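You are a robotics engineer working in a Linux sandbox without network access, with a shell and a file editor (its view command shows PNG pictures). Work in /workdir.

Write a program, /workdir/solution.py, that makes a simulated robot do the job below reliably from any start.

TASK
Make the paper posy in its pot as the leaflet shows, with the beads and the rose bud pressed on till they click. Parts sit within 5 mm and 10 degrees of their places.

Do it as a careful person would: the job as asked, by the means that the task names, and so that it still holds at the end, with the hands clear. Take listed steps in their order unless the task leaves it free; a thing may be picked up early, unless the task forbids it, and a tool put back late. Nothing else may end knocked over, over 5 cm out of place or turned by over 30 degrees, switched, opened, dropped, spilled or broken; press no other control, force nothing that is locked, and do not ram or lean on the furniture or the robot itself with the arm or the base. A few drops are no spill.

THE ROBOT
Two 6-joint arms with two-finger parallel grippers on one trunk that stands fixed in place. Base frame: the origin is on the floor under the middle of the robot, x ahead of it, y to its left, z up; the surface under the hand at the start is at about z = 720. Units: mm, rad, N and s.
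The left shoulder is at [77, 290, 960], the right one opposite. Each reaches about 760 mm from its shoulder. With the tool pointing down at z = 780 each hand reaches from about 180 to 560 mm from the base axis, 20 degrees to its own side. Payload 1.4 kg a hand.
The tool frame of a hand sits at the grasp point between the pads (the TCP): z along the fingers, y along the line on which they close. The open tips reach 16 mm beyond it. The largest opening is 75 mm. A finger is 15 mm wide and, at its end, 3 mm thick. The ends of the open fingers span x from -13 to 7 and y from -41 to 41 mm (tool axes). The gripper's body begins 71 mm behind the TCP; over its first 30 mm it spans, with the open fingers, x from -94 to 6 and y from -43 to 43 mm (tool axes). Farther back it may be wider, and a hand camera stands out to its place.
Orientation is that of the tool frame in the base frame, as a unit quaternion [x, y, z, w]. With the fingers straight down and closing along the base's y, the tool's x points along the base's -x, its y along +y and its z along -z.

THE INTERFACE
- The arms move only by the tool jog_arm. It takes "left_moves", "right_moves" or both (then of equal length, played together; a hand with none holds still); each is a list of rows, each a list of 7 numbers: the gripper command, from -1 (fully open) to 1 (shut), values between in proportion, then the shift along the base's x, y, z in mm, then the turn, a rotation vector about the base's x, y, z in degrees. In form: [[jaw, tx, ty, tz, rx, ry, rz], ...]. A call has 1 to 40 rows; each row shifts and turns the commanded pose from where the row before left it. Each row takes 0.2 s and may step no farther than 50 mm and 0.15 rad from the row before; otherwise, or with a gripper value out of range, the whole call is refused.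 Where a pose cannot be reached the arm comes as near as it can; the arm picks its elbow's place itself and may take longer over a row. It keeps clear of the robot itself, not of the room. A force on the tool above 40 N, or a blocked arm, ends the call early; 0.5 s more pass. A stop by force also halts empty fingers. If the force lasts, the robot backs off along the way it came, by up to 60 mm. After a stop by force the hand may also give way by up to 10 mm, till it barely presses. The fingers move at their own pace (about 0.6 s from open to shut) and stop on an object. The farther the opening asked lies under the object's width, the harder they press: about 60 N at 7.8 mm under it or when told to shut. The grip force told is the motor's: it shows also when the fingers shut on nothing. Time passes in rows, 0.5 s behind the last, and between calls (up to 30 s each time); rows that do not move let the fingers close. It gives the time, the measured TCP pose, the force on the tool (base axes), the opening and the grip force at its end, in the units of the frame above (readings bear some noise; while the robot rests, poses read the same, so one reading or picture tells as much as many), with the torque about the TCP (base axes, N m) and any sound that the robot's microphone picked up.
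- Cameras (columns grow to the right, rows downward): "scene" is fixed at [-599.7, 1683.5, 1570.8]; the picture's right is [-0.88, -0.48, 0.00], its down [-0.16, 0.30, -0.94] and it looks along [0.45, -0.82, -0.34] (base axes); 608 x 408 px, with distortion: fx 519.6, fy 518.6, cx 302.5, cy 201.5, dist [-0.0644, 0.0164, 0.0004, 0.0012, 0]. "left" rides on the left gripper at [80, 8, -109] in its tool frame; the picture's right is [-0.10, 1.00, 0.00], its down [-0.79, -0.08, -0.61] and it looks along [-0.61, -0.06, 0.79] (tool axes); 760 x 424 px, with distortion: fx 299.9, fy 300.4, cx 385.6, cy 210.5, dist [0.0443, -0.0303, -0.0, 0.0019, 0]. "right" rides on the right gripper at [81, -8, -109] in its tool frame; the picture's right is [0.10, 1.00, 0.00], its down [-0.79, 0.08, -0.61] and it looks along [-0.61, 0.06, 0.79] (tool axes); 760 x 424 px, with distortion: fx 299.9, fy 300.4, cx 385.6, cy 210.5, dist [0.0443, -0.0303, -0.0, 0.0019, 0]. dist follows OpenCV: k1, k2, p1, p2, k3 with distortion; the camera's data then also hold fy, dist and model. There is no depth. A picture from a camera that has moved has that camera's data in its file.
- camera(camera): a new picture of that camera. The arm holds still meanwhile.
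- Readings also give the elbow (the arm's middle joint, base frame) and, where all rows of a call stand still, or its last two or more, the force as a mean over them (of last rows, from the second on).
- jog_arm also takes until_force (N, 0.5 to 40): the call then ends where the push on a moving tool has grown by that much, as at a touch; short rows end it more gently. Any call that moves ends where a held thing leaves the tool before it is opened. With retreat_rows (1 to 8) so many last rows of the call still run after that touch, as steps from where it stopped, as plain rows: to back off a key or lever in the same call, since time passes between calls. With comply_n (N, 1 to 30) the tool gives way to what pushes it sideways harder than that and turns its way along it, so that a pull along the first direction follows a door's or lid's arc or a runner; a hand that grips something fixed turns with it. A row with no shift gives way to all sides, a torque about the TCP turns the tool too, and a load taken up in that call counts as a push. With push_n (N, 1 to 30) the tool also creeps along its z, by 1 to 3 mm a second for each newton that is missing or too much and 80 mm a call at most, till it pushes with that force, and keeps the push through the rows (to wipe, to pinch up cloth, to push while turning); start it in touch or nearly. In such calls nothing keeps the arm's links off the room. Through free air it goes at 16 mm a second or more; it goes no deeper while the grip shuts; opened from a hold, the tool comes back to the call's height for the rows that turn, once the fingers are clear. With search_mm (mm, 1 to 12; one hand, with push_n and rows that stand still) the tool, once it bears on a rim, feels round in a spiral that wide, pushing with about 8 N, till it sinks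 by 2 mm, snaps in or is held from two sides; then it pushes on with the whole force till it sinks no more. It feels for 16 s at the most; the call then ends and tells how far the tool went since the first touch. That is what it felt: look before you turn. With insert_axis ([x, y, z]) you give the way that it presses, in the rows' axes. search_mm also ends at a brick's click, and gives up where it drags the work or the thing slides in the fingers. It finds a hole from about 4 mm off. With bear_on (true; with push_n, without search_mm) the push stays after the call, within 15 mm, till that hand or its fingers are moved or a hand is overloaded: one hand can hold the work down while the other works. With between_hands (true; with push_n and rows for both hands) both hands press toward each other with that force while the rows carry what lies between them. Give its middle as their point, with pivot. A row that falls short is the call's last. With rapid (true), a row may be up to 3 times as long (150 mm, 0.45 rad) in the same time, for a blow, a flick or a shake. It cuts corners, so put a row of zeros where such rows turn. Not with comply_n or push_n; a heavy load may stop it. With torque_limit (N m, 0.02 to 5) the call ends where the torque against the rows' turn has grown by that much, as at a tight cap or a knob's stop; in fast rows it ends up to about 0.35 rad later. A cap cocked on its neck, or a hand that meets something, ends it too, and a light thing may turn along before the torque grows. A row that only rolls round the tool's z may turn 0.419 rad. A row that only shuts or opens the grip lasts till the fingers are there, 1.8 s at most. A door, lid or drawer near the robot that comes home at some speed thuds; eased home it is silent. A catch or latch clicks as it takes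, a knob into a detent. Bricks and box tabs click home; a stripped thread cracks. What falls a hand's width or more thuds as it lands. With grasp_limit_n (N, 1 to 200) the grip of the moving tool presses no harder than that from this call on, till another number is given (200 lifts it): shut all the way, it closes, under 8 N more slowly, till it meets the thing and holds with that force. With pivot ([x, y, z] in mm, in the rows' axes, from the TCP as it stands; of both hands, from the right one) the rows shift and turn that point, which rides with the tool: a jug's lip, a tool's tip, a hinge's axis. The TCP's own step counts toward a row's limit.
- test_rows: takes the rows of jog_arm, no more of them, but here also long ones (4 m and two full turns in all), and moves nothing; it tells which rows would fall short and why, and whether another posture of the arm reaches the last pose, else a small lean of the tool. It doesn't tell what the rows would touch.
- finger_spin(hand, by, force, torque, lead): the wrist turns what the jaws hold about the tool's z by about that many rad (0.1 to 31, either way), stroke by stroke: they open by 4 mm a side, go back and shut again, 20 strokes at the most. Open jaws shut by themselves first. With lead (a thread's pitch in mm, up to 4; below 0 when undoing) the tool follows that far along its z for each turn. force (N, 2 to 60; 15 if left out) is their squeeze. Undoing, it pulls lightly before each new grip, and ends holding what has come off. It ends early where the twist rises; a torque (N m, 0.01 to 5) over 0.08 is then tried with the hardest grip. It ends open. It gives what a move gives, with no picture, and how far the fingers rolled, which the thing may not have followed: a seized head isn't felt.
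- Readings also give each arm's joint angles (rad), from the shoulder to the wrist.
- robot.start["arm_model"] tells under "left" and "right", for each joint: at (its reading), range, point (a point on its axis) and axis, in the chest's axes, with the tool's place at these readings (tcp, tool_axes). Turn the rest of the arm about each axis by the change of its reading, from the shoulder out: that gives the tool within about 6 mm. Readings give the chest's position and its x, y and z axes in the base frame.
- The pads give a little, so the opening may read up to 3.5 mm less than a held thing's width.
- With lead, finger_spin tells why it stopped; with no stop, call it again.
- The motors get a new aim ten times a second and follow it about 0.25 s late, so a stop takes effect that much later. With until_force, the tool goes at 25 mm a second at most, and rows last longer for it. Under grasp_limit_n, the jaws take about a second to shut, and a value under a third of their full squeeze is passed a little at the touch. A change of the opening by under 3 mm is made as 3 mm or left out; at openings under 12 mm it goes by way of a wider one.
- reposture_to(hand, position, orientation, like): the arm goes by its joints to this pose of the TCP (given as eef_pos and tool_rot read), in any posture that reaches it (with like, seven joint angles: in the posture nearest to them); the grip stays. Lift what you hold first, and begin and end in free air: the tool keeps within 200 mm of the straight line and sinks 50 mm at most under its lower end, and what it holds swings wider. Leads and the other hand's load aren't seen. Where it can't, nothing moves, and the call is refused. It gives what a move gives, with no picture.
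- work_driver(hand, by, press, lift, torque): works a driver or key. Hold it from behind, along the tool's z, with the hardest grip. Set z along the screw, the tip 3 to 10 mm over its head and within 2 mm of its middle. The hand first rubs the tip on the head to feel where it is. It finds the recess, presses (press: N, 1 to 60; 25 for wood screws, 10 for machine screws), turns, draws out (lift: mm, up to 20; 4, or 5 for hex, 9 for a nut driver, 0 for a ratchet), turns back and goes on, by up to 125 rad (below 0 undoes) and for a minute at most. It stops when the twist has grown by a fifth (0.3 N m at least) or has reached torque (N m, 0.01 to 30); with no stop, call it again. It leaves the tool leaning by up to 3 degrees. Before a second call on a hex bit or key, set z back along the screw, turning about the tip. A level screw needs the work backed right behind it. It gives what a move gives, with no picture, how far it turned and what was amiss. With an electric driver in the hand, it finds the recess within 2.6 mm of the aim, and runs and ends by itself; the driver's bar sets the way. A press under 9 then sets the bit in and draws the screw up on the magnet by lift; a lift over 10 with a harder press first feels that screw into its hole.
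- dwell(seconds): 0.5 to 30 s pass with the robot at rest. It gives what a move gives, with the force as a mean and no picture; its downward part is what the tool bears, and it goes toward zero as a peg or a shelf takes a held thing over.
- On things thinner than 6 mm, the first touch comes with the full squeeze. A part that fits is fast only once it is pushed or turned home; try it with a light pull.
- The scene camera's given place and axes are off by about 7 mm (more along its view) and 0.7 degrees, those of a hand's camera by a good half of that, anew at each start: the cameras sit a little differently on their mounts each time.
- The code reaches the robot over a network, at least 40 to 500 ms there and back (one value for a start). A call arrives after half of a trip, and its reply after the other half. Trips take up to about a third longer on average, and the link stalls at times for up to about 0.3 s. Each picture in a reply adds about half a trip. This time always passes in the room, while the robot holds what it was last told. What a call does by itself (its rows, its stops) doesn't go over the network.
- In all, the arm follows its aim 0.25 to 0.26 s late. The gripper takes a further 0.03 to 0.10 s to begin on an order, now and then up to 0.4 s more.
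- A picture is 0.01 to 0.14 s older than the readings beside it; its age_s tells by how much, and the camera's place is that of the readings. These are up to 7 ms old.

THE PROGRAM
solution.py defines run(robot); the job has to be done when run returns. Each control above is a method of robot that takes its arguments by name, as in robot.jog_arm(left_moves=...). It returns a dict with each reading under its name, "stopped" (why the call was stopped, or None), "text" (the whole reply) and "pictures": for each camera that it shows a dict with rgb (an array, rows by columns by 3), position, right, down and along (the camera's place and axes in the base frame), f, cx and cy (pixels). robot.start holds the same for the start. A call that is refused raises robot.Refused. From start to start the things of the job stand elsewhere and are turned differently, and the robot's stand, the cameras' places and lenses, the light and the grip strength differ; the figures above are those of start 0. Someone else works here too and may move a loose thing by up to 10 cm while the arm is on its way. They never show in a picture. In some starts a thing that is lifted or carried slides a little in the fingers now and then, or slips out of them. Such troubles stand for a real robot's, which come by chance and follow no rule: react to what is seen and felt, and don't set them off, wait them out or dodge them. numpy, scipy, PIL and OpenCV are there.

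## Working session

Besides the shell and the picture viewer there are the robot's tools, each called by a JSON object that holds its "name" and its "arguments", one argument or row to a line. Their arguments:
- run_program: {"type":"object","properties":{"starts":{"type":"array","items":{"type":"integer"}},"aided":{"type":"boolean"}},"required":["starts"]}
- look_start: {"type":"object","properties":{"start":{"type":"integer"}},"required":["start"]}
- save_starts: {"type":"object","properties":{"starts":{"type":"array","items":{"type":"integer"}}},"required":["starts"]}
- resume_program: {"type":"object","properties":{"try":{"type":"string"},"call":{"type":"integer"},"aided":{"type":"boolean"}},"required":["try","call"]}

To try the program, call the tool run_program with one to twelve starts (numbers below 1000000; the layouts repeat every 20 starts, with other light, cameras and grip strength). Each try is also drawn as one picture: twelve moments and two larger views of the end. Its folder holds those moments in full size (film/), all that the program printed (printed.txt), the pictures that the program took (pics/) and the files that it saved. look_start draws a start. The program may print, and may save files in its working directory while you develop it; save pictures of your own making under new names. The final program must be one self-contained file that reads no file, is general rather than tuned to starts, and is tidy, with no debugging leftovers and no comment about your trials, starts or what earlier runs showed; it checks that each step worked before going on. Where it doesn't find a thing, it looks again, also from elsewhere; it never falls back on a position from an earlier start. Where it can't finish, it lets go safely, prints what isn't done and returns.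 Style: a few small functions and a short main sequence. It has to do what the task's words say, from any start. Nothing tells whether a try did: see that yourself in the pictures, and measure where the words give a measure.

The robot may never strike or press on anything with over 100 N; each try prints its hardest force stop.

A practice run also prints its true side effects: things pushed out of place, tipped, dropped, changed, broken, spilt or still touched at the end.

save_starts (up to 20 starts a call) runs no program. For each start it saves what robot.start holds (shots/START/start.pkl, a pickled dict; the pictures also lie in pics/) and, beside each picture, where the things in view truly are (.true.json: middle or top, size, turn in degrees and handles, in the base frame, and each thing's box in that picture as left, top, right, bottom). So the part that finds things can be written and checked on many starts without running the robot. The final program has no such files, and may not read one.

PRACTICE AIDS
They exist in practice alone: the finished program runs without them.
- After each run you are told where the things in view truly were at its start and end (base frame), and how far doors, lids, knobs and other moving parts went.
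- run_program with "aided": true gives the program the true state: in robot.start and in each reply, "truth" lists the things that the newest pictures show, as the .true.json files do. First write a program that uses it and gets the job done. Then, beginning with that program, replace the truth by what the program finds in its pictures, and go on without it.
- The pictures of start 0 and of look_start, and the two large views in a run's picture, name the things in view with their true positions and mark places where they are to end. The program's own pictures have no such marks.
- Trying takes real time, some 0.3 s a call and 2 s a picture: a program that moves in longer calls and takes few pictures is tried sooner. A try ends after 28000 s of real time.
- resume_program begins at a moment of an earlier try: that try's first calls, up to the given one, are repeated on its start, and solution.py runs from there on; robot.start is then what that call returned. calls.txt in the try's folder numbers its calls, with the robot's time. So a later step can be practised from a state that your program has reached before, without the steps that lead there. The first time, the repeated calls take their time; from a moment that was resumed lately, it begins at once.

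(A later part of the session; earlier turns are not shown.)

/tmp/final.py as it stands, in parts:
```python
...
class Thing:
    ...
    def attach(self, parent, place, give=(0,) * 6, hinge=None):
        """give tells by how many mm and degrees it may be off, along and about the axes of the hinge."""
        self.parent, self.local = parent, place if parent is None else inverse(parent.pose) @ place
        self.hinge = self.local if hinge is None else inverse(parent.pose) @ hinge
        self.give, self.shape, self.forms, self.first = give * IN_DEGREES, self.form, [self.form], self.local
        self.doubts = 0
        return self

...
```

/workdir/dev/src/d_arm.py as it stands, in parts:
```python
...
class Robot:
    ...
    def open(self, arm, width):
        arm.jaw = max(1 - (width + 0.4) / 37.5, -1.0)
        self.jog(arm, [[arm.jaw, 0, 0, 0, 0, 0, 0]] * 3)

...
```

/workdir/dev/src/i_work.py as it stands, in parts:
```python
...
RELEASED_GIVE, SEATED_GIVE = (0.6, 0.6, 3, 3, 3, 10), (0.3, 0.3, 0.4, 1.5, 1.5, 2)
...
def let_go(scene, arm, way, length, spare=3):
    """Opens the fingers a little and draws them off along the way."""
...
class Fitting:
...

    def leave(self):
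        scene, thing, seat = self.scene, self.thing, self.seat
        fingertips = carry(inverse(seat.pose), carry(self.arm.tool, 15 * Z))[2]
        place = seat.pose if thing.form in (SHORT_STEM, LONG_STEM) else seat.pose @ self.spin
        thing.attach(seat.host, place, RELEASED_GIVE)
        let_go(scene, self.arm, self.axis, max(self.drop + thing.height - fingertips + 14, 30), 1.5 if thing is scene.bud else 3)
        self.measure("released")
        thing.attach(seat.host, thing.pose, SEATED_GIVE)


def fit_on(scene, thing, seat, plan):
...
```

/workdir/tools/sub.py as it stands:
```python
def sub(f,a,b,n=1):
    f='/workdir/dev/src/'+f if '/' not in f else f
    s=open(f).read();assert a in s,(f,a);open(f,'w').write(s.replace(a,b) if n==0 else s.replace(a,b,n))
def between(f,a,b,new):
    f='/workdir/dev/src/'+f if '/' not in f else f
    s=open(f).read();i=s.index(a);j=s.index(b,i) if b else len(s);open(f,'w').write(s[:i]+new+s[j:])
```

{"name": "resume_program", "arguments": {
  "try": "031_start50",
  "call": 140
}}

```text
start 50: the program ran to its end; ended at 363 s after 10 calls; force stops 1, the hardest at 40 N; side effects: py pot is still touched; picture: runs/033_start50/film.png
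truly, at the start (base frame, mm): posy pot middle [635.0, -415.0, 763.0], turned -105.0 degrees; paper leaf middle [489.0, -257.0, 782.0], turned 0.0 degrees; paper leaf middle [489.0, -323.0, 782.0], turned 0.0 degrees; paper leaf middle [489.0, -389.0, 782.0], turned 0.0 degrees; short stem middle [490.0, 152.0, 770.0], turned -90.0 degrees; star flower middle [468.0, -154.0, 728.0], turned -164.0 degrees; short stem middle [490.0, 102.0, 770.0], turned -90.0 degrees; star flower middle [344.0, -159.0, 728.0], turned -44.0 degrees; short stem middle [490.0, 52.0, 770.0], turned -90.0 degrees; star flower middle [307.0, -263.0, 728.0], turned 63.0 degrees; long stem middle [490.0, 2.0, 791.0], turned -90.0 degrees; rose calyx middle [312.0, -82.0, 725.0], turned -83.0 degrees; large petal cup middle [304.0, 25.0, 733.0], turned -94.0 degrees; middle petal cup middle [320.0, 100.0, 733.0], turned -171.0 degrees; small petal cup middle [544.0, -236.0, 732.0], turned -141.0 degrees; yellow bead middle [397.0, 63.0, 727.0], turned -88.0 degrees
truly, at the end (base frame, mm): posy pot middle [620.0, -408.0, 763.0], turned -98.0 degrees; paper leaf middle [489.0, -257.0, 782.0], turned 0.0 degrees; paper leaf middle [489.0, -323.0, 782.0], turned 0.0 degrees; paper leaf middle [489.0, -389.0, 782.0], turned 0.0 degrees; short stem middle [490.0, 152.0, 770.0], turned -90.0 degrees; star flower middle [409.0, -227.0, 728.0], turned -165.0 degrees; short stem middle [490.0, 102.0, 770.0], turned -90.0 degrees; star flower middle [405.0, -322.0, 728.0], turned -15.0 degrees; short stem middle [490.0, 52.0, 770.0], turned -90.0 degrees; star flower middle [307.0, -263.0, 728.0], turned 63.0 degrees; long stem middle [490.0, 2.0, 791.0], turned -90.0 degrees; rose calyx middle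 [418.0, -450.0, 725.0], turned 21.0 degrees; large petal cup middle [304.0, 25.0, 733.0], turned -94.0 degrees; middle petal cup middle [320.0, 100.0, 733.0], turned -171.0 degrees; small petal cup middle [544.0, -236.0, 732.0], turned -141.0 degrees; yellow bead middle [397.0, 63.0, 727.0], turned -88.0 degrees
start 349.9 [ 646.8 -408.5  826.7] [ 5.2 -0.7  1.2] [0.02 0.1  0.  ] [-0.052  1.208  0.     0.649  0.871  2.274  1.103] [ 326. -314. 1054.] 10.8 None
[0.561, 0.731, -0.194, 0.336]
0 352.4 [ 646.2 -407.8  827.5] [-3.4 -0.1 -0.9] [-0.07 -0.01 -0.04] [-0.052  1.203  0.     0.66   0.867  2.274  1.105] [ 326. -314. 1055.] 10.8 None
1 354.1 [ 644.1 -404.9  827.9] [-5.2 -0.4 -1.6] [0.07 0.   0.04] [-0.052  1.203  0.     0.646  0.894  2.253  1.107] [ 326. -314. 1055.] 10.4 None
2 355.9 [ 644.5 -404.9  828.3] [-6.9 -1.3 -3.6] [ 0.   -0.11  0.04] [-0.052  1.204  0.     0.641  0.897  2.253  1.107] [ 326. -314. 1054.] 10.4 None
3 357.6 [ 642.  -404.2  828.9] [-7.1 -0.8 -4.6] [ 0.   -0.25  0.01] [-0.052  1.208  0.     0.628  0.922  2.25   1.112] [ 326. -314. 1054.] 10.4 None
4 359.4 [ 638.  -403.   829.6] [-9.2 -1.3 -5.2] [-0.02 -0.21 -0.02] [-0.052  1.21   0.     0.613  0.955  2.244  1.114] [ 327. -314. 1053.] 10.4 None
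5 360.9 [ 631.8 -402.4  820.3] [12.   0.3 -1.1] [ 0.1  -0.03  0.  ] [-0.052  1.222  0.     0.62   0.97   2.244  1.124] [ 328. -314. 1050.] 10.4 stopped in row 3 (right hand): the force on the tool passed its limit at 40 N (the readings are from after the stop); the commanded pose is now the measured one
```

```bash
cd /workdir && cp dev/saved/final_031.py solution.py && ls -t runs | head -3
```

```text
033_start50
032_start60
032_start55
```

```bash
cd /workdir && ls runs/033_start50/pics runs/033_start50/film && python - <<'E'
from PIL import Image
import glob
fs=sorted(glob.glob('runs/033_start50/pics/*scene.png'))
a=Image.open(fs[-1]).convert('RGB').resize((1216,816),Image.LANCZOS)
b=Image.open(sorted(glob.glob('runs/033_start50/pics/*left.png'))[-1]).convert('RGB')
c=Image.open(sorted(glob.glob('runs/033_start50/film/*.png'))[-1]).convert('RGB')
W=Image.new('RGB',(1400,816+424)); W.paste(a,(0,0)); W.paste(b,(0,816)); W.paste(c,(760,816)); W.save('view/s50.png')
E
```

```text
runs/033_start50/film:
00_0s.png
01_25s.png
02_49s.png
03_71s.png
04_98s.png
05_142s.png
06_170s.png
07_209s.png
08_248s.png
09_293s.png
10_349s.png
11_363s.png

runs/033_start50/pics:
172_scene.json
172_scene.png
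179_scene.json
179_scene.png
180_right.json
180_right.png
181_left.json
181_left.png
```

View /workdir/view/s50.png

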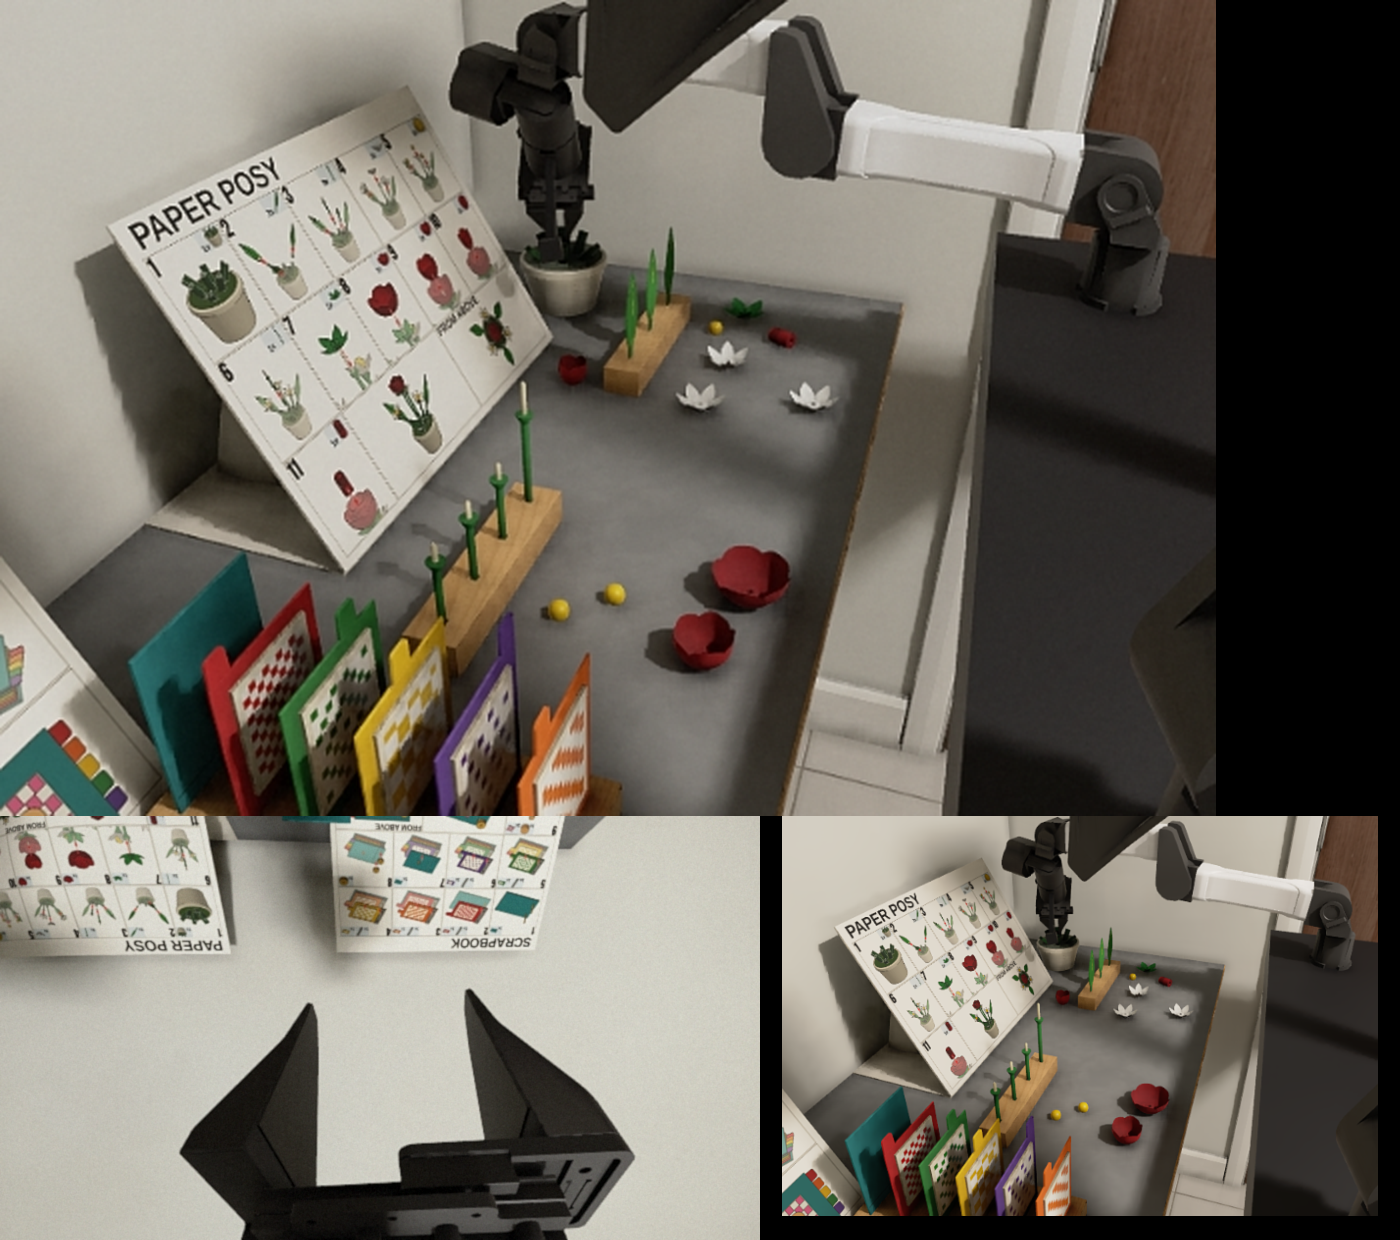

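```bash
cd /workdir && cat > solution.py <<'E'
import numpy as np
def show(tag, r):
    print(tag, r['t'], np.round(r['right_eef_pos'],1), np.round(r['right_force'],1), np.round(r['right_torque'],2), np.round(r['right_joint angles'],3), r['right_width'], r.get('stopped'), flush=True)
def run(robot):
    show('start', robot.start)
    for k, dz in enumerate([10,10,5]+[1]*12+[3]*10):
        r = robot.jog_arm(right_moves=[[1,0,0,dz,0,0,0]]+[[1,0,0,0,0,0,0]]*2)
        show(k, r)
        if r['stopped']:
            print(r['text']); break
E
```

```text
(no output)
```

{"name": "resume_program", "arguments": {
  "try": "031_start50",
  "call": 140
}}

```text
start 50: the program ran to its end; ended at 359 s after 6 calls; force stops 1, the hardest at 40 N; side effects: py pot is still touched; picture: runs/034_start50/film.png
truly, at the start (base frame, mm): posy pot middle [635.0, -415.0, 763.0], turned -105.0 degrees; paper leaf middle [489.0, -257.0, 782.0], turned 0.0 degrees; paper leaf middle [489.0, -323.0, 782.0], turned 0.0 degrees; paper leaf middle [489.0, -389.0, 782.0], turned 0.0 degrees; short stem middle [490.0, 152.0, 770.0], turned -90.0 degrees; star flower middle [468.0, -154.0, 728.0], turned -164.0 degrees; short stem middle [490.0, 102.0, 770.0], turned -90.0 degrees; star flower middle [344.0, -159.0, 728.0], turned -44.0 degrees; short stem middle [490.0, 52.0, 770.0], turned -90.0 degrees; star flower middle [307.0, -263.0, 728.0], turned 63.0 degrees; long stem middle [490.0, 2.0, 791.0], turned -90.0 degrees; rose calyx middle [312.0, -82.0, 725.0], turned -83.0 degrees; large petal cup middle [304.0, 25.0, 733.0], turned -94.0 degrees; middle petal cup middle [320.0, 100.0, 733.0], turned -171.0 degrees; small petal cup middle [544.0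, -236.0, 732.0], turned -141.0 degrees; yellow bead middle [397.0, 63.0, 727.0], turned -88.0 degrees
truly, at the end (base frame, mm): posy pot middle [621.0, -409.0, 763.0], turned -98.0 degrees; paper leaf middle [489.0, -257.0, 782.0], turned 0.0 degrees; paper leaf middle [489.0, -323.0, 782.0], turned 0.0 degrees; paper leaf middle [489.0, -389.0, 782.0], turned 0.0 degrees; short stem middle [490.0, 152.0, 770.0], turned -90.0 degrees; star flower middle [409.0, -227.0, 728.0], turned -165.0 degrees; short stem middle [490.0, 102.0, 770.0], turned -90.0 degrees; star flower middle [405.0, -322.0, 728.0], turned -15.0 degrees; short stem middle [490.0, 52.0, 770.0], turned -90.0 degrees; star flower middle [307.0, -263.0, 728.0], turned 63.0 degrees; long stem middle [490.0, 2.0, 791.0], turned -90.0 degrees; rose calyx middle [418.0, -450.0, 725.0], turned 21.0 degrees; large petal cup middle [304.0, 25.0, 733.0], turned -94.0 degrees; middle petal cup middle [320.0, 100.0, 733.0], turned -171.0 degrees; small petal cup middle [544.0, -236.0, 732.0], turned -141.0 degrees; yellow bead middle [397.0, 63.0, 727.0], turned -88.0 degrees
start 349.9 [ 646.8 -408.5  826.7] [ 5.2 -0.7  1.2] [0.02 0.1  0.  ] [-0.052  1.208  0.     0.649  0.871  2.274  1.103] 10.8 None
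0 351.4 [ 645.1 -407.4  827.9] [-6.8  0.  -2.6] [-0.03 -0.13 -0.01] [-0.052  1.199  0.     0.661  0.873  2.271  1.107] 10.8 None
1 353.0 [ 641.7 -403.7  829.3] [-8.1 -0.8 -4. ] [ 0.12 -0.19  0.  ] [-0.051  1.208  0.     0.625  0.925  2.25   1.115] 10.4 None
2 354.6 [ 637.4 -402.9  829.1] [-24.7  -0.8  -4.7] [ 0.22 -0.23  0.06] [-0.051  1.203  0.     0.63   0.944  2.248  1.119] 10.4 None
3 356.1 [ 637.2 -403.2  829.2] [-26.1  -0.8  -5.1] [ 0.17 -0.26  0.05] [-0.051  1.203  0.     0.632  0.944  2.248  1.119] 10.4 None
4 357.7 [ 637.2 -403.2  829.2] [-25.6  -0.5  -6.6] [ 0.15 -0.22  0.05] [-0.051  1.203  0.     0.632  0.944  2.248  1.119] 10.4 None
5 358.9 [ 631.  -402.6  818. ] [11.9  0.3  0.4] [ 0.12 -0.01  0.07] [-0.051  1.225  0.     0.621  0.969  2.248  1.124] 10.4 stopped in row 2 (right hand): the force on the tool passed its limit at 40 N (the readings are from after the stop); the commanded pose is now the measured one
t: 358.9
left_eef_pos: [289.3, 345.7, 1172.3]
left_tool_rot: [-0.081, 0.918, 0.035, 0.387]
left_force: [0.9, 0.2, 1.2]
left_torque: [0.02, 0.01, 0.0]
left_width: 75.1
left_grip_force: 0.0
left_joint angles: [-0.206, -0.436, 0.0, 1.494, 1.286, 1.552, -0.021]
left_elbow: [-29.9, 280.9, 1198.9]
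right_eef_pos: [631.0, -402.6, 818.0]
right_tool_rot: [0.561, 0.745, -0.203, 0.299]
right_force: [11.9, 0.3, 0.4]
right_torque: [0.12, -0.01, 0.07]
right_width: 10.4
right_grip_force: 52.9
right_joint angles: [-0.051, 1.225, 0.0, 0.621, 0.969, 2.248, 1.124]
right_elbow: [328.0, -314.2, 1049.8]
right joints allow a turn about the tool's z of: [0.873, -0.175]
chest position: [-0.1, 0.0, 959.9]
chest axes: [[1.0, 0.0, 0.0001], [0.0, 1.0, 0.0], [-0.0001, 0.0, 1.0]]
stops so far: 1, the hardest at 40 N
stopped in row 2 (right hand): the force on the tool passed its limit at 40 N (the readings are from after the stop); the commanded pose is now the measured one
```

```bash
cd /workdir && cp dev/saved/final_031.py solution.py
```

```text
(no output)
```

```bash
cd /workdir && export OMP_NUM_THREADS=1 OPENBLAS_NUM_THREADS=1 && python - <<'E'
import sys; sys.path.insert(0,'tools')
from sub import sub
sub('dev/src/i_work.py','''        thing.attach(seat.host, place, RELEASED_GIVE)
        let_go(scene, self.arm, self.axis, max(self.drop + thing.height - fingertips + 14, 30), 1.5 if thing is scene.bud else 3)
''','''        thing.attach(seat.host, place, RELEASED_GIVE)
        length = max(self.drop + thing.height - fingertips + 14, 30)
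        if thing in scene.cups[1:]:
            length -= self.unwedge()
        let_go(scene, self.arm, self.axis, length, 1.5 if thing is scene.bud else 3)
''')
sub('dev/src/i_work.py','''    def leave(self):
''','''    def unwedge(self, rise=7):
        """Drops a cup, rises a little and narrows the fingers, so that the cup round it doesn't come up with them."""
        let_go(self.scene, self.arm, self.axis, rise)
        self.robot.open(self.arm, self.arm.grip.width - 1)
        return rise

    def leave(self):
''')
E
grep -n "self.cups" dev/src/*.py | head; python tools/final.py && diff dev/saved/final_031.py solution.py; cp solution.py dev/saved/final_035.py; cp -r dev/src dev/saved/src_035
```

```text
dev/src/g_find.py:154:        self.cups = [new("large cup", LARGE_CUP, RED, (0, 36)), new("middle cup", MIDDLE_CUP, RED, (0, 36)),
undefined: []
unused defs: []
unused attrs: []
unused globals: []
2384 lines; longest 128 ; over 130: []
2090a2091,2096
>     def unwedge(self, rise=7):
>         """Drops a cup, rises a little and narrows the fingers, so that the cup round it doesn't come up with them."""
>         let_go(self.scene, self.arm, self.axis, rise)
>         self.robot.open(self.arm, self.arm.grip.width - 1)
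>         return rise
> 
2096c2102,2105
<         let_go(scene, self.arm, self.axis, max(self.drop + thing.height - fingertips + 14, 30), 1.5 if thing is scene.bud else 3)
---
>         length = max(self.drop + thing.height - fingertips + 14, 30)
>         if thing in scene.cups[1:]:
>             length -= self.unwedge()
>         let_go(scene, self.arm, self.axis, length, 1.5 if thing is scene.bud else 3)
```

{"name": "run_program", "arguments": {
  "starts": [63,105,87,76,80,125,107,72]
}}

```text
start 63: the program ran to its end; ended at 1896 s after 883 calls; force stops 0; side effects: none; picture: runs/035_start63/film.png
truly, at the start (base frame, mm): posy pot middle [503.0, -136.0, 763.0], turned -101.0 degrees; paper leaf middle [489.0, -307.0, 782.0], turned 0.0 degrees; paper leaf middle [489.0, -373.0, 782.0], turned 0.0 degrees; paper leaf middle [489.0, -439.0, 782.0], turned 0.0 degrees; short stem middle [490.0, 102.0, 770.0], turned -90.0 degrees; star flower middle [461.0, -523.0, 728.0], turned -81.0 degrees; short stem middle [490.0, 52.0, 770.0], turned -90.0 degrees; star flower middle [319.0, -465.0, 728.0], turned -162.0 degrees; short stem middle [490.0, 2.0, 770.0], turned -90.0 degrees; star flower middle [331.0, -340.0, 728.0], turned 175.0 degrees; long stem middle [490.0, -48.0, 791.0], turned -90.0 degrees; rose calyx middle [409.0, 77.0, 725.0], turned -33.0 degrees; large petal cup middle [425.0, -28.0, 733.0], turned 82.0 degrees; middle petal cup middle [539.0, 13.0, 733.0], turned -175.0 degrees; small petal cup middle [307.0, -115.0, 732.0], turned -109.0 degrees; yellow bead middle [362.0, -226.0, 727.0], turned 0.0 degrees
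truly, at the end (base frame, mm): posy pot middle [387.0, -99.0, 763.0], turned 2.0 degrees; paper leaf middle [391.0, -168.0, 821.0], turned 92.0 degrees; paper leaf middle [445.0, -61.0, 821.0], turned 32.0 degrees; paper leaf middle [326.0, -67.0, 821.0], turned 152.0 degrees; short stem middle [385.0, -60.0, 823.0], turned 10.0 degrees; star flower middle [339.0, -129.0, 858.0], turned 155.0 degrees; short stem middle [354.0, -120.0, 823.0], turned -176.0 degrees; star flower middle [436.0, -126.0, 858.0], turned -73.0 degrees; short stem middle [421.0, -118.0, 823.0], turned -128.0 degrees; star flower middle [385.0, -43.0, 858.0], turned 155.0 degrees; long stem middle [387.0, -99.0, 848.0], turned -92.0 degrees; rose calyx middle [387.0, -97.0, 890.0], turned 104.0 degrees; large petal cup middle [387.0, -99.0, 902.0], turned 28.0 degrees; middle petal cup middle [387.0, -99.0, 906.0], turned 143.0 degrees; small petal cup middle [387.0, -99.0, 909.0], turned -112.0 degrees; yellow bead middle [437.0, -127.0, 862.0], turned -43.0 degrees
At 658 s: the fingers missed the stem.
The posy is finished.

start 105: the program ran to its end; ended at 1800 s after 922 calls; force stops 0; side effects: none; picture: runs/035_start105/film.png
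truly, at the start (base frame, mm): posy pot middle [424.0, -341.0, 763.0], turned -117.0 degrees; paper leaf middle [539.0, -307.0, 782.0], turned 0.0 degrees; paper leaf middle [539.0, -373.0, 782.0], turned 0.0 degrees; paper leaf middle [539.0, -439.0, 782.0], turned 0.0 degrees; short stem middle [540.0, 102.0, 770.0], turned -90.0 degrees; star flower middle [431.0, -130.0, 728.0], turned 113.0 degrees; short stem middle [540.0, 52.0, 770.0], turned -90.0 degrees; star flower middle [500.0, -508.0, 728.0], turned -12.0 degrees; short stem middle [540.0, 2.0, 770.0], turned -90.0 degrees; star flower middle [386.0, -486.0, 728.0], turned -166.0 degrees; long stem middle [540.0, -48.0, 791.0], turned -90.0 degrees; rose calyx middle [748.0, 97.0, 725.0], turned -29.0 degrees; large petal cup middle [408.0, 107.0, 733.0], turned 146.0 degrees; middle petal cup middle [558.0, -150.0, 733.0], turned -176.0 degrees; small petal cup middle [670.0, -490.0, 732.0], turned 156.0 degrees; yellow bead middle [477.0, 113.0, 727.0], turned -97.0 degrees
truly, at the end (base frame, mm): posy pot middle [395.0, -99.0, 763.0], turned 1.0 degrees; paper leaf middle [397.0, -168.0, 821.0], turned 91.0 degrees; paper leaf middle [454.0, -64.0, 821.0], turned 31.0 degrees; paper leaf middle [335.0, -67.0, 821.0], turned -29.0 degrees; short stem middle [395.0, -61.0, 823.0], turned 134.0 degrees; star flower middle [347.0, -128.0, 858.0], turned -24.0 degrees; short stem middle [362.0, -119.0, 823.0], turned 165.0 degrees; star flower middle [394.0, -43.0, 858.0], turned 93.0 degrees; short stem middle [429.0, -118.0, 823.0], turned -105.0 degrees; star flower middle [444.0, -127.0, 858.0], turned -84.0 degrees; long stem middle [395.0, -100.0, 848.0], turned -134.0 degrees; rose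 calyx middle [396.0, -99.0, 890.0], turned 66.0 degrees; large petal cup middle [395.0, -101.0, 902.0], turned 125.0 degrees; middle petal cup middle [395.0, -101.0, 906.0], turned 152.0 degrees; small petal cup middle [395.0, -101.0, 910.0], turned 177.0 degrees; yellow bead middle [394.0, -43.0, 862.0], turned -151.0 degrees
The posy is finished.

start 87: the program ran to its end; ended at 1752 s after 865 calls; force stops 0; side effects: none; picture: runs/035_start87/film.png
truly, at the start (base frame, mm): posy pot middle [496.0, -80.0, 763.0], turned -88.0 degrees; paper leaf middle [489.0, -207.0, 782.0], turned 0.0 degrees; paper leaf middle [489.0, -273.0, 782.0], turned 0.0 degrees; paper leaf middle [489.0, -339.0, 782.0], turned 0.0 degrees; short stem middle [490.0, 202.0, 770.0], turned -90.0 degrees; star flower middle [327.0, -204.0, 728.0], turned -4.0 degrees; short stem middle [490.0, 152.0, 770.0], turned -90.0 degrees; star flower middle [353.0, -100.0, 728.0], turned 143.0 degrees; short stem middle [490.0, 102.0, 770.0], turned -90.0 degrees; star flower middle [356.0, -412.0, 728.0], turned 27.0 degrees; long stem middle [490.0, 52.0, 791.0], turned -90.0 degrees; rose calyx middle [372.0, 206.0, 725.0], turned 175.0 degrees; large petal cup middle [594.0, 151.0, 733.0], turned 161.0 degrees; middle petal cup middle [339.0, 103.0, 733.0], turned 114.0 degrees; small petal cup middle [397.0, 36.0, 732.0], turned -107.0 degrees; yellow bead middle [305.0, 23.0, 727.0], turned -86.0 degrees
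truly, at the end (base frame, mm): posy pot middle [366.0, -100.0, 763.0], turned 121.0 degrees; paper leaf middle [368.0, -169.0, 821.0], turned -89.0 degrees; paper leaf middle [306.0, -66.0, 821.0], turned -29.0 degrees; paper leaf middle [426.0, -65.0, 821.0], turned 31.0 degrees; short stem middle [366.0, -61.0, 823.0], turned 3.0 degrees; star flower middle [318.0, -129.0, 858.0], turned 139.0 degrees; short stem middle [333.0, -120.0, 823.0], turned 160.0 degrees; star flower middle [415.0, -128.0, 858.0], turned -153.0 degrees; short stem middle [400.0, -119.0, 823.0], turned -125.0 degrees; star flower middle [365.0, -44.0, 858.0], turned 84.0 degrees; long stem middle [367.0, -99.0, 848.0], turned -159.0 degrees; rose calyx middle [368.0, -96.0, 890.0], turned 52.0 degrees; large petal cup middle [367.0, -98.0, 902.0], turned 108.0 degrees; middle petal cup middle [367.0, -97.0, 906.0], turned 117.0 degrees; small petal cup middle [367.0, -97.0, 910.0], turned -42.0 degrees; yellow bead middle [317.0, -129.0, 862.0], turned -73.0 degrees
The posy is finished.

start 76: the program ran to its end; ended at 1757 s after 903 calls; force stops 0; side effects: none; picture: runs/035_start76/film.png
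truly, at the start (base frame, mm): posy pot middle [528.0, -204.0, 763.0], turned -5.0 degrees; paper leaf middle [539.0, -307.0, 782.0], turned 0.0 degrees; paper leaf middle [539.0, -373.0, 782.0], turned 0.0 degrees; paper leaf middle [539.0, -439.0, 782.0], turned 0.0 degrees; short stem middle [540.0, 102.0, 770.0], turned -90.0 degrees; star flower middle [319.0, -122.0, 728.0], turned -83.0 degrees; short stem middle [540.0, 52.0, 770.0], turned -90.0 degrees; star flower middle [625.0, -443.0, 728.0], turned -60.0 degrees; short stem middle [540.0, 2.0, 770.0], turned -90.0 degrees; star flower middle [483.0, -521.0, 728.0], turned 71.0 degrees; long stem middle [540.0, -48.0, 791.0], turned -90.0 degrees; rose calyx middle [393.0, -93.0, 725.0], turned 5.0 degrees; large petal cup middle [409.0, 7.0, 733.0], turned -97.0 degrees; middle petal cup middle [576.0, 150.0, 733.0], turned 176.0 degrees; small petal cup middle [418.0, -210.0, 732.0], turned -47.0 degrees; yellow bead middle [476.0, -109.0, 727.0], turned 171.0 degrees
truly, at the end (base frame, mm): posy pot middle [395.0, -100.0, 763.0], turned 113.0 degrees; paper leaf middle [458.0, -71.0, 821.0], turned 23.0 degrees; paper leaf middle [390.0, -169.0, 821.0], turned 83.0 degrees; paper leaf middle [339.0, -61.0, 821.0], turned 143.0 degrees; short stem middle [400.0, -62.0, 823.0], turned 143.0 degrees; star flower middle [344.0, -123.0, 858.0], turned 143.0 degrees; short stem middle [360.0, -116.0, 823.0], turned 139.0 degrees; star flower middle [441.0, -134.0, 858.0], turned -43.0 degrees; short stem middle [427.0, -124.0, 823.0], turned -125.0 degrees; star flower middle [402.0, -45.0, 858.0], turned 136.0 degrees; long stem middle [395.0, -101.0, 848.0], turned -117.0 degrees; rose calyx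 middle [396.0, -103.0, 890.0], turned -76.0 degrees; large petal cup middle [395.0, -101.0, 902.0], turned -110.0 degrees; middle petal cup middle [395.0, -101.0, 906.0], turned 141.0 degrees; small petal cup middle [395.0, -101.0, 910.0], turned -84.0 degrees; yellow bead middle [343.0, -123.0, 862.0], turned 120.0 degrees
At 1593 s: the bud isn't where it should be.
The posy is finished.

start 80: the program ran to its end; ended at 1647 s after 809 calls; force stops 0; side effects: none; picture: runs/035_start80/film.png
truly, at the start (base frame, mm): posy pot middle [518.0, -77.0, 763.0], turned 86.0 degrees; paper leaf middle [489.0, -257.0, 782.0], turned 0.0 degrees; paper leaf middle [489.0, -323.0, 782.0], turned 0.0 degrees; paper leaf middle [489.0, -389.0, 782.0], turned 0.0 degrees; short stem middle [490.0, 152.0, 770.0], turned -90.0 degrees; star flower middle [358.0, -331.0, 728.0], turned 110.0 degrees; short stem middle [490.0, 102.0, 770.0], turned -90.0 degrees; star flower middle [328.0, -483.0, 728.0], turned 117.0 degrees; short stem middle [490.0, 52.0, 770.0], turned -90.0 degrees; star flower middle [477.0, -464.0, 728.0], turned 164.0 degrees; long stem middle [490.0, 2.0, 791.0], turned -90.0 degrees; rose calyx middle [613.0, 180.0, 725.0], turned 120.0 degrees; large petal cup middle [365.0, -86.0, 733.0], turned -58.0 degrees; middle petal cup middle [346.0, 134.0, 733.0], turned -97.0 degrees; small petal cup middle [524.0, -186.0, 732.0], turned 71.0 degrees; yellow bead middle [382.0, -198.0, 727.0], turned 45.0 degrees
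truly, at the end (base frame, mm): posy pot middle [372.0, -64.0, 763.0], turned -101.0 degrees; paper leaf middle [393.0, -129.0, 821.0], turned 109.0 degrees; paper leaf middle [415.0, -10.0, 821.0], turned 49.0 degrees; paper leaf middle [304.0, -50.0, 821.0], turned -11.0 degrees; short stem middle [359.0, -27.0, 823.0], turned 102.0 degrees; star flower middle [427.0, -75.0, 858.0], turned 64.0 degrees; short stem middle [346.0, -93.0, 823.0], turned 34.0 degrees; star flower middle [354.0, -10.0, 858.0], turned -126.0 degrees; short stem middle [410.0, -71.0, 823.0], turned -83.0 degrees; star flower middle [335.0, -106.0, 858.0], turned 120.0 degrees; long stem middle [372.0, -65.0, 848.0], turned -95.0 degrees; rose calyx middle [374.0, -65.0, 890.0], turned 21.0 degrees; large petal cup middle [372.0, -67.0, 902.0], turned 57.0 degrees; middle petal cup middle [372.0, -67.0, 906.0], turned 92.0 degrees; small petal cup middle [372.0, -67.0, 909.0], turned 98.0 degrees; yellow bead middle [335.0, -107.0, 862.0], turned 134.0 degrees
At 1285 s: something is in the way of the right hand.
The posy is finished.

start 125: the program ran to its end; ended at 1716 s after 900 calls; force stops 0; side effects: none; picture: runs/035_start125/film.png
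truly, at the start (base frame, mm): posy pot middle [424.0, -341.0, 763.0], turned -117.0 degrees; paper leaf middle [539.0, -307.0, 782.0], turned 0.0 degrees; paper leaf middle [539.0, -373.0, 782.0], turned 0.0 degrees; paper leaf middle [539.0, -439.0, 782.0], turned 0.0 degrees; short stem middle [540.0, 102.0, 770.0], turned -90.0 degrees; star flower middle [431.0, -130.0, 728.0], turned 113.0 degrees; short stem middle [540.0, 52.0, 770.0], turned -90.0 degrees; star flower middle [500.0, -508.0, 728.0], turned -12.0 degrees; short stem middle [540.0, 2.0, 770.0], turned -90.0 degrees; star flower middle [386.0, -486.0, 728.0], turned -166.0 degrees; long stem middle [540.0, -48.0, 791.0], turned -90.0 degrees; rose calyx middle [748.0, 97.0, 725.0], turned -29.0 degrees; large petal cup middle [408.0, 107.0, 733.0], turned 146.0 degrees; middle petal cup middle [558.0, -150.0, 733.0], turned -176.0 degrees; small petal cup middle [670.0, -490.0, 732.0], turned 156.0 degrees; yellow bead middle [477.0, 113.0, 727.0], turned -97.0 degrees
truly, at the end (base frame, mm): posy pot middle [397.0, -113.0, 763.0], turned 120.0 degrees; paper leaf middle [457.0, -79.0, 821.0], turned -150.0 degrees; paper leaf middle [338.0, -78.0, 821.0], turned 150.0 degrees; paper leaf middle [397.0, -182.0, 821.0], turned -90.0 degrees; short stem middle [363.0, -132.0, 823.0], turned -169.0 degrees; star flower middle [349.0, -141.0, 858.0], turned 28.0 degrees; short stem middle [397.0, -74.0, 823.0], turned 136.0 degrees; star flower middle [446.0, -141.0, 858.0], turned 87.0 degrees; short stem middle [431.0, -132.0, 823.0], turned -107.0 degrees; star flower middle [398.0, -57.0, 858.0], turned -23.0 degrees; long stem middle [397.0, -113.0, 848.0], turned -119.0 degrees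; rose calyx middle [399.0, -111.0, 890.0], turned 72.0 degrees; large petal cup middle [397.0, -113.0, 902.0], turned 114.0 degrees; middle petal cup middle [397.0, -113.0, 906.0], turned 155.0 degrees; small petal cup middle [397.0, -113.0, 909.0], turned 169.0 degrees; yellow bead middle [398.0, -56.0, 862.0], turned -38.0 degrees
The posy is finished.

start 107: the program ran to its end; ended at 1071 s after 464 calls; force stops 0; side effects: none; picture: runs/035_start107/film.png
truly, at the start (base frame, mm): posy pot middle [496.0, -80.0, 763.0], turned -88.0 degrees; paper leaf middle [489.0, -207.0, 782.0], turned 0.0 degrees; paper leaf middle [489.0, -273.0, 782.0], turned 0.0 degrees; paper leaf middle [489.0, -339.0, 782.0], turned 0.0 degrees; short stem middle [490.0, 202.0, 770.0], turned -90.0 degrees; star flower middle [327.0, -204.0, 728.0], turned -4.0 degrees; short stem middle [490.0, 152.0, 770.0], turned -90.0 degrees; star flower middle [353.0, -100.0, 728.0], turned 143.0 degrees; short stem middle [490.0, 102.0, 770.0], turned -90.0 degrees; star flower middle [356.0, -412.0, 728.0], turned 27.0 degrees; long stem middle [490.0, 52.0, 791.0], turned -90.0 degrees; rose calyx middle [372.0, 206.0, 725.0], turned 175.0 degrees; large petal cup middle [594.0, 151.0, 733.0], turned 161.0 degrees; middle petal cup middle [339.0, 103.0, 733.0], turned 114.0 degrees; small petal cup middle [397.0, 36.0, 732.0], turned -107.0 degrees; yellow bead middle [305.0, 23.0, 727.0], turned -86.0 degrees
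truly, at the end (base frame, mm): posy pot middle [367.0, -100.0, 763.0], turned 120.0 degrees; paper leaf middle [366.0, -169.0, 821.0], turned -90.0 degrees; paper leaf middle [307.0, -66.0, 821.0], turned -30.0 degrees; paper leaf middle [427.0, -66.0, 821.0], turned 30.0 degrees; short stem middle [367.0, -61.0, 823.0], turned 1.0 degrees; star flower middle [416.0, -128.0, 858.0], turned 104.0 degrees; short stem middle [334.0, -120.0, 823.0], turned 156.0 degrees; star flower middle [319.0, -129.0, 858.0], turned -45.0 degrees; short stem middle [401.0, -119.0, 823.0], turned -124.0 degrees; star flower middle [356.0, -412.0, 728.0], turned 27.0 degrees; long stem middle [490.0, 52.0, 791.0], turned -90.0 degrees; rose calyx middle [372.0, 206.0, 725.0], turned 175.0 degrees; large petal cup middle [594.0, 151.0, 733.0], turned 161.0 degrees; middle petal cup middle [339.0, 103.0, 733.0], turned 114.0 degrees; small petal cup middle [397.0, 36.0, 732.0], turned -107.0 degrees; yellow bead middle [305.0, 23.0, 727.0], turned -86.0 degrees
At 180 s: the star flower isn't where it should be.
At 715 s: the fingers missed the stem.
At 927 s: the right arm was stopped: stopped in row 1 (right hand): the held thing left the tool; the commanded pose is now the measured one.
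Stopped: the star flower isn't to be found.
Not in place: star flower, star flower, bead, bead, bead, stem, calyx, large cup, middle cup, small cup, bud.

start 72: the program ran to its end; ended at 1937 s after 913 calls; force stops 0; side effects: none; picture: runs/035_start72/film.png
truly, at the start (base frame, mm): posy pot middle [493.0, -44.0, 763.0], turned 104.0 degrees; paper leaf middle [489.0, -207.0, 782.0], turned 0.0 degrees; paper leaf middle [489.0, -273.0, 782.0], turned 0.0 degrees; paper leaf middle [489.0, -339.0, 782.0], turned 0.0 degrees; short stem middle [490.0, 202.0, 770.0], turned -90.0 degrees; star flower middle [410.0, -337.0, 728.0], turned 132.0 degrees; short stem middle [490.0, 152.0, 770.0], turned -90.0 degrees; star flower middle [296.0, -351.0, 728.0], turned -169.0 degrees; short stem middle [490.0, 102.0, 770.0], turned -90.0 degrees; long stem middle [490.0, 52.0, 791.0], turned -90.0 degrees; rose calyx middle [417.0, 161.0, 725.0], turned 133.0 degrees; large petal cup middle [311.0, 0.0, 733.0], turned -179.0 degrees; middle petal cup middle [384.0, -110.0, 733.0], turned -122.0 degrees; small petal cup middle [525.0, -144.0, 732.0], turned 20.0 degrees; yellow bead middle [562.0, -269.0, 727.0], turned -140.0 degrees; yellow bead middle [396.0, -264.0, 727.0], turned 134.0 degrees
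truly, at the end (base frame, mm): posy pot middle [407.0, -99.0, 763.0], turned -119.0 degrees; paper leaf middle [410.0, -168.0, 821.0], turned 91.0 degrees; paper leaf middle [346.0, -66.0, 821.0], turned -29.0 degrees; paper leaf middle [466.0, -63.0, 821.0], turned 31.0 degrees; short stem middle [406.0, -60.0, 823.0], turned 145.0 degrees; star flower middle [456.0, -125.0, 858.0], turned 98.0 degrees; short stem middle [374.0, -119.0, 823.0], turned 158.0 degrees; star flower middle [359.0, -129.0, 858.0], turned 95.0 degrees; short stem middle [441.0, -117.0, 823.0], turned -117.0 degrees; star flower middle [406.0, -42.0, 858.0], turned 90.0 degrees; long stem middle [407.0, -99.0, 848.0], turned -125.0 degrees; rose calyx middle [408.0, -97.0, 890.0], turned 61.0 degrees; large petal cup middle [407.0, -99.0, 902.0], turned -87.0 degrees; middle petal cup middle [407.0, -99.0, 906.0], turned -153.0 degrees; small petal cup middle [407.0, -99.0, 909.0], turned -116.0 degrees; yellow bead middle [359.0, -129.0, 862.0], turned 78.0 degrees
At 1075 s: the bead isn't where it should be.
The posy is finished.
```

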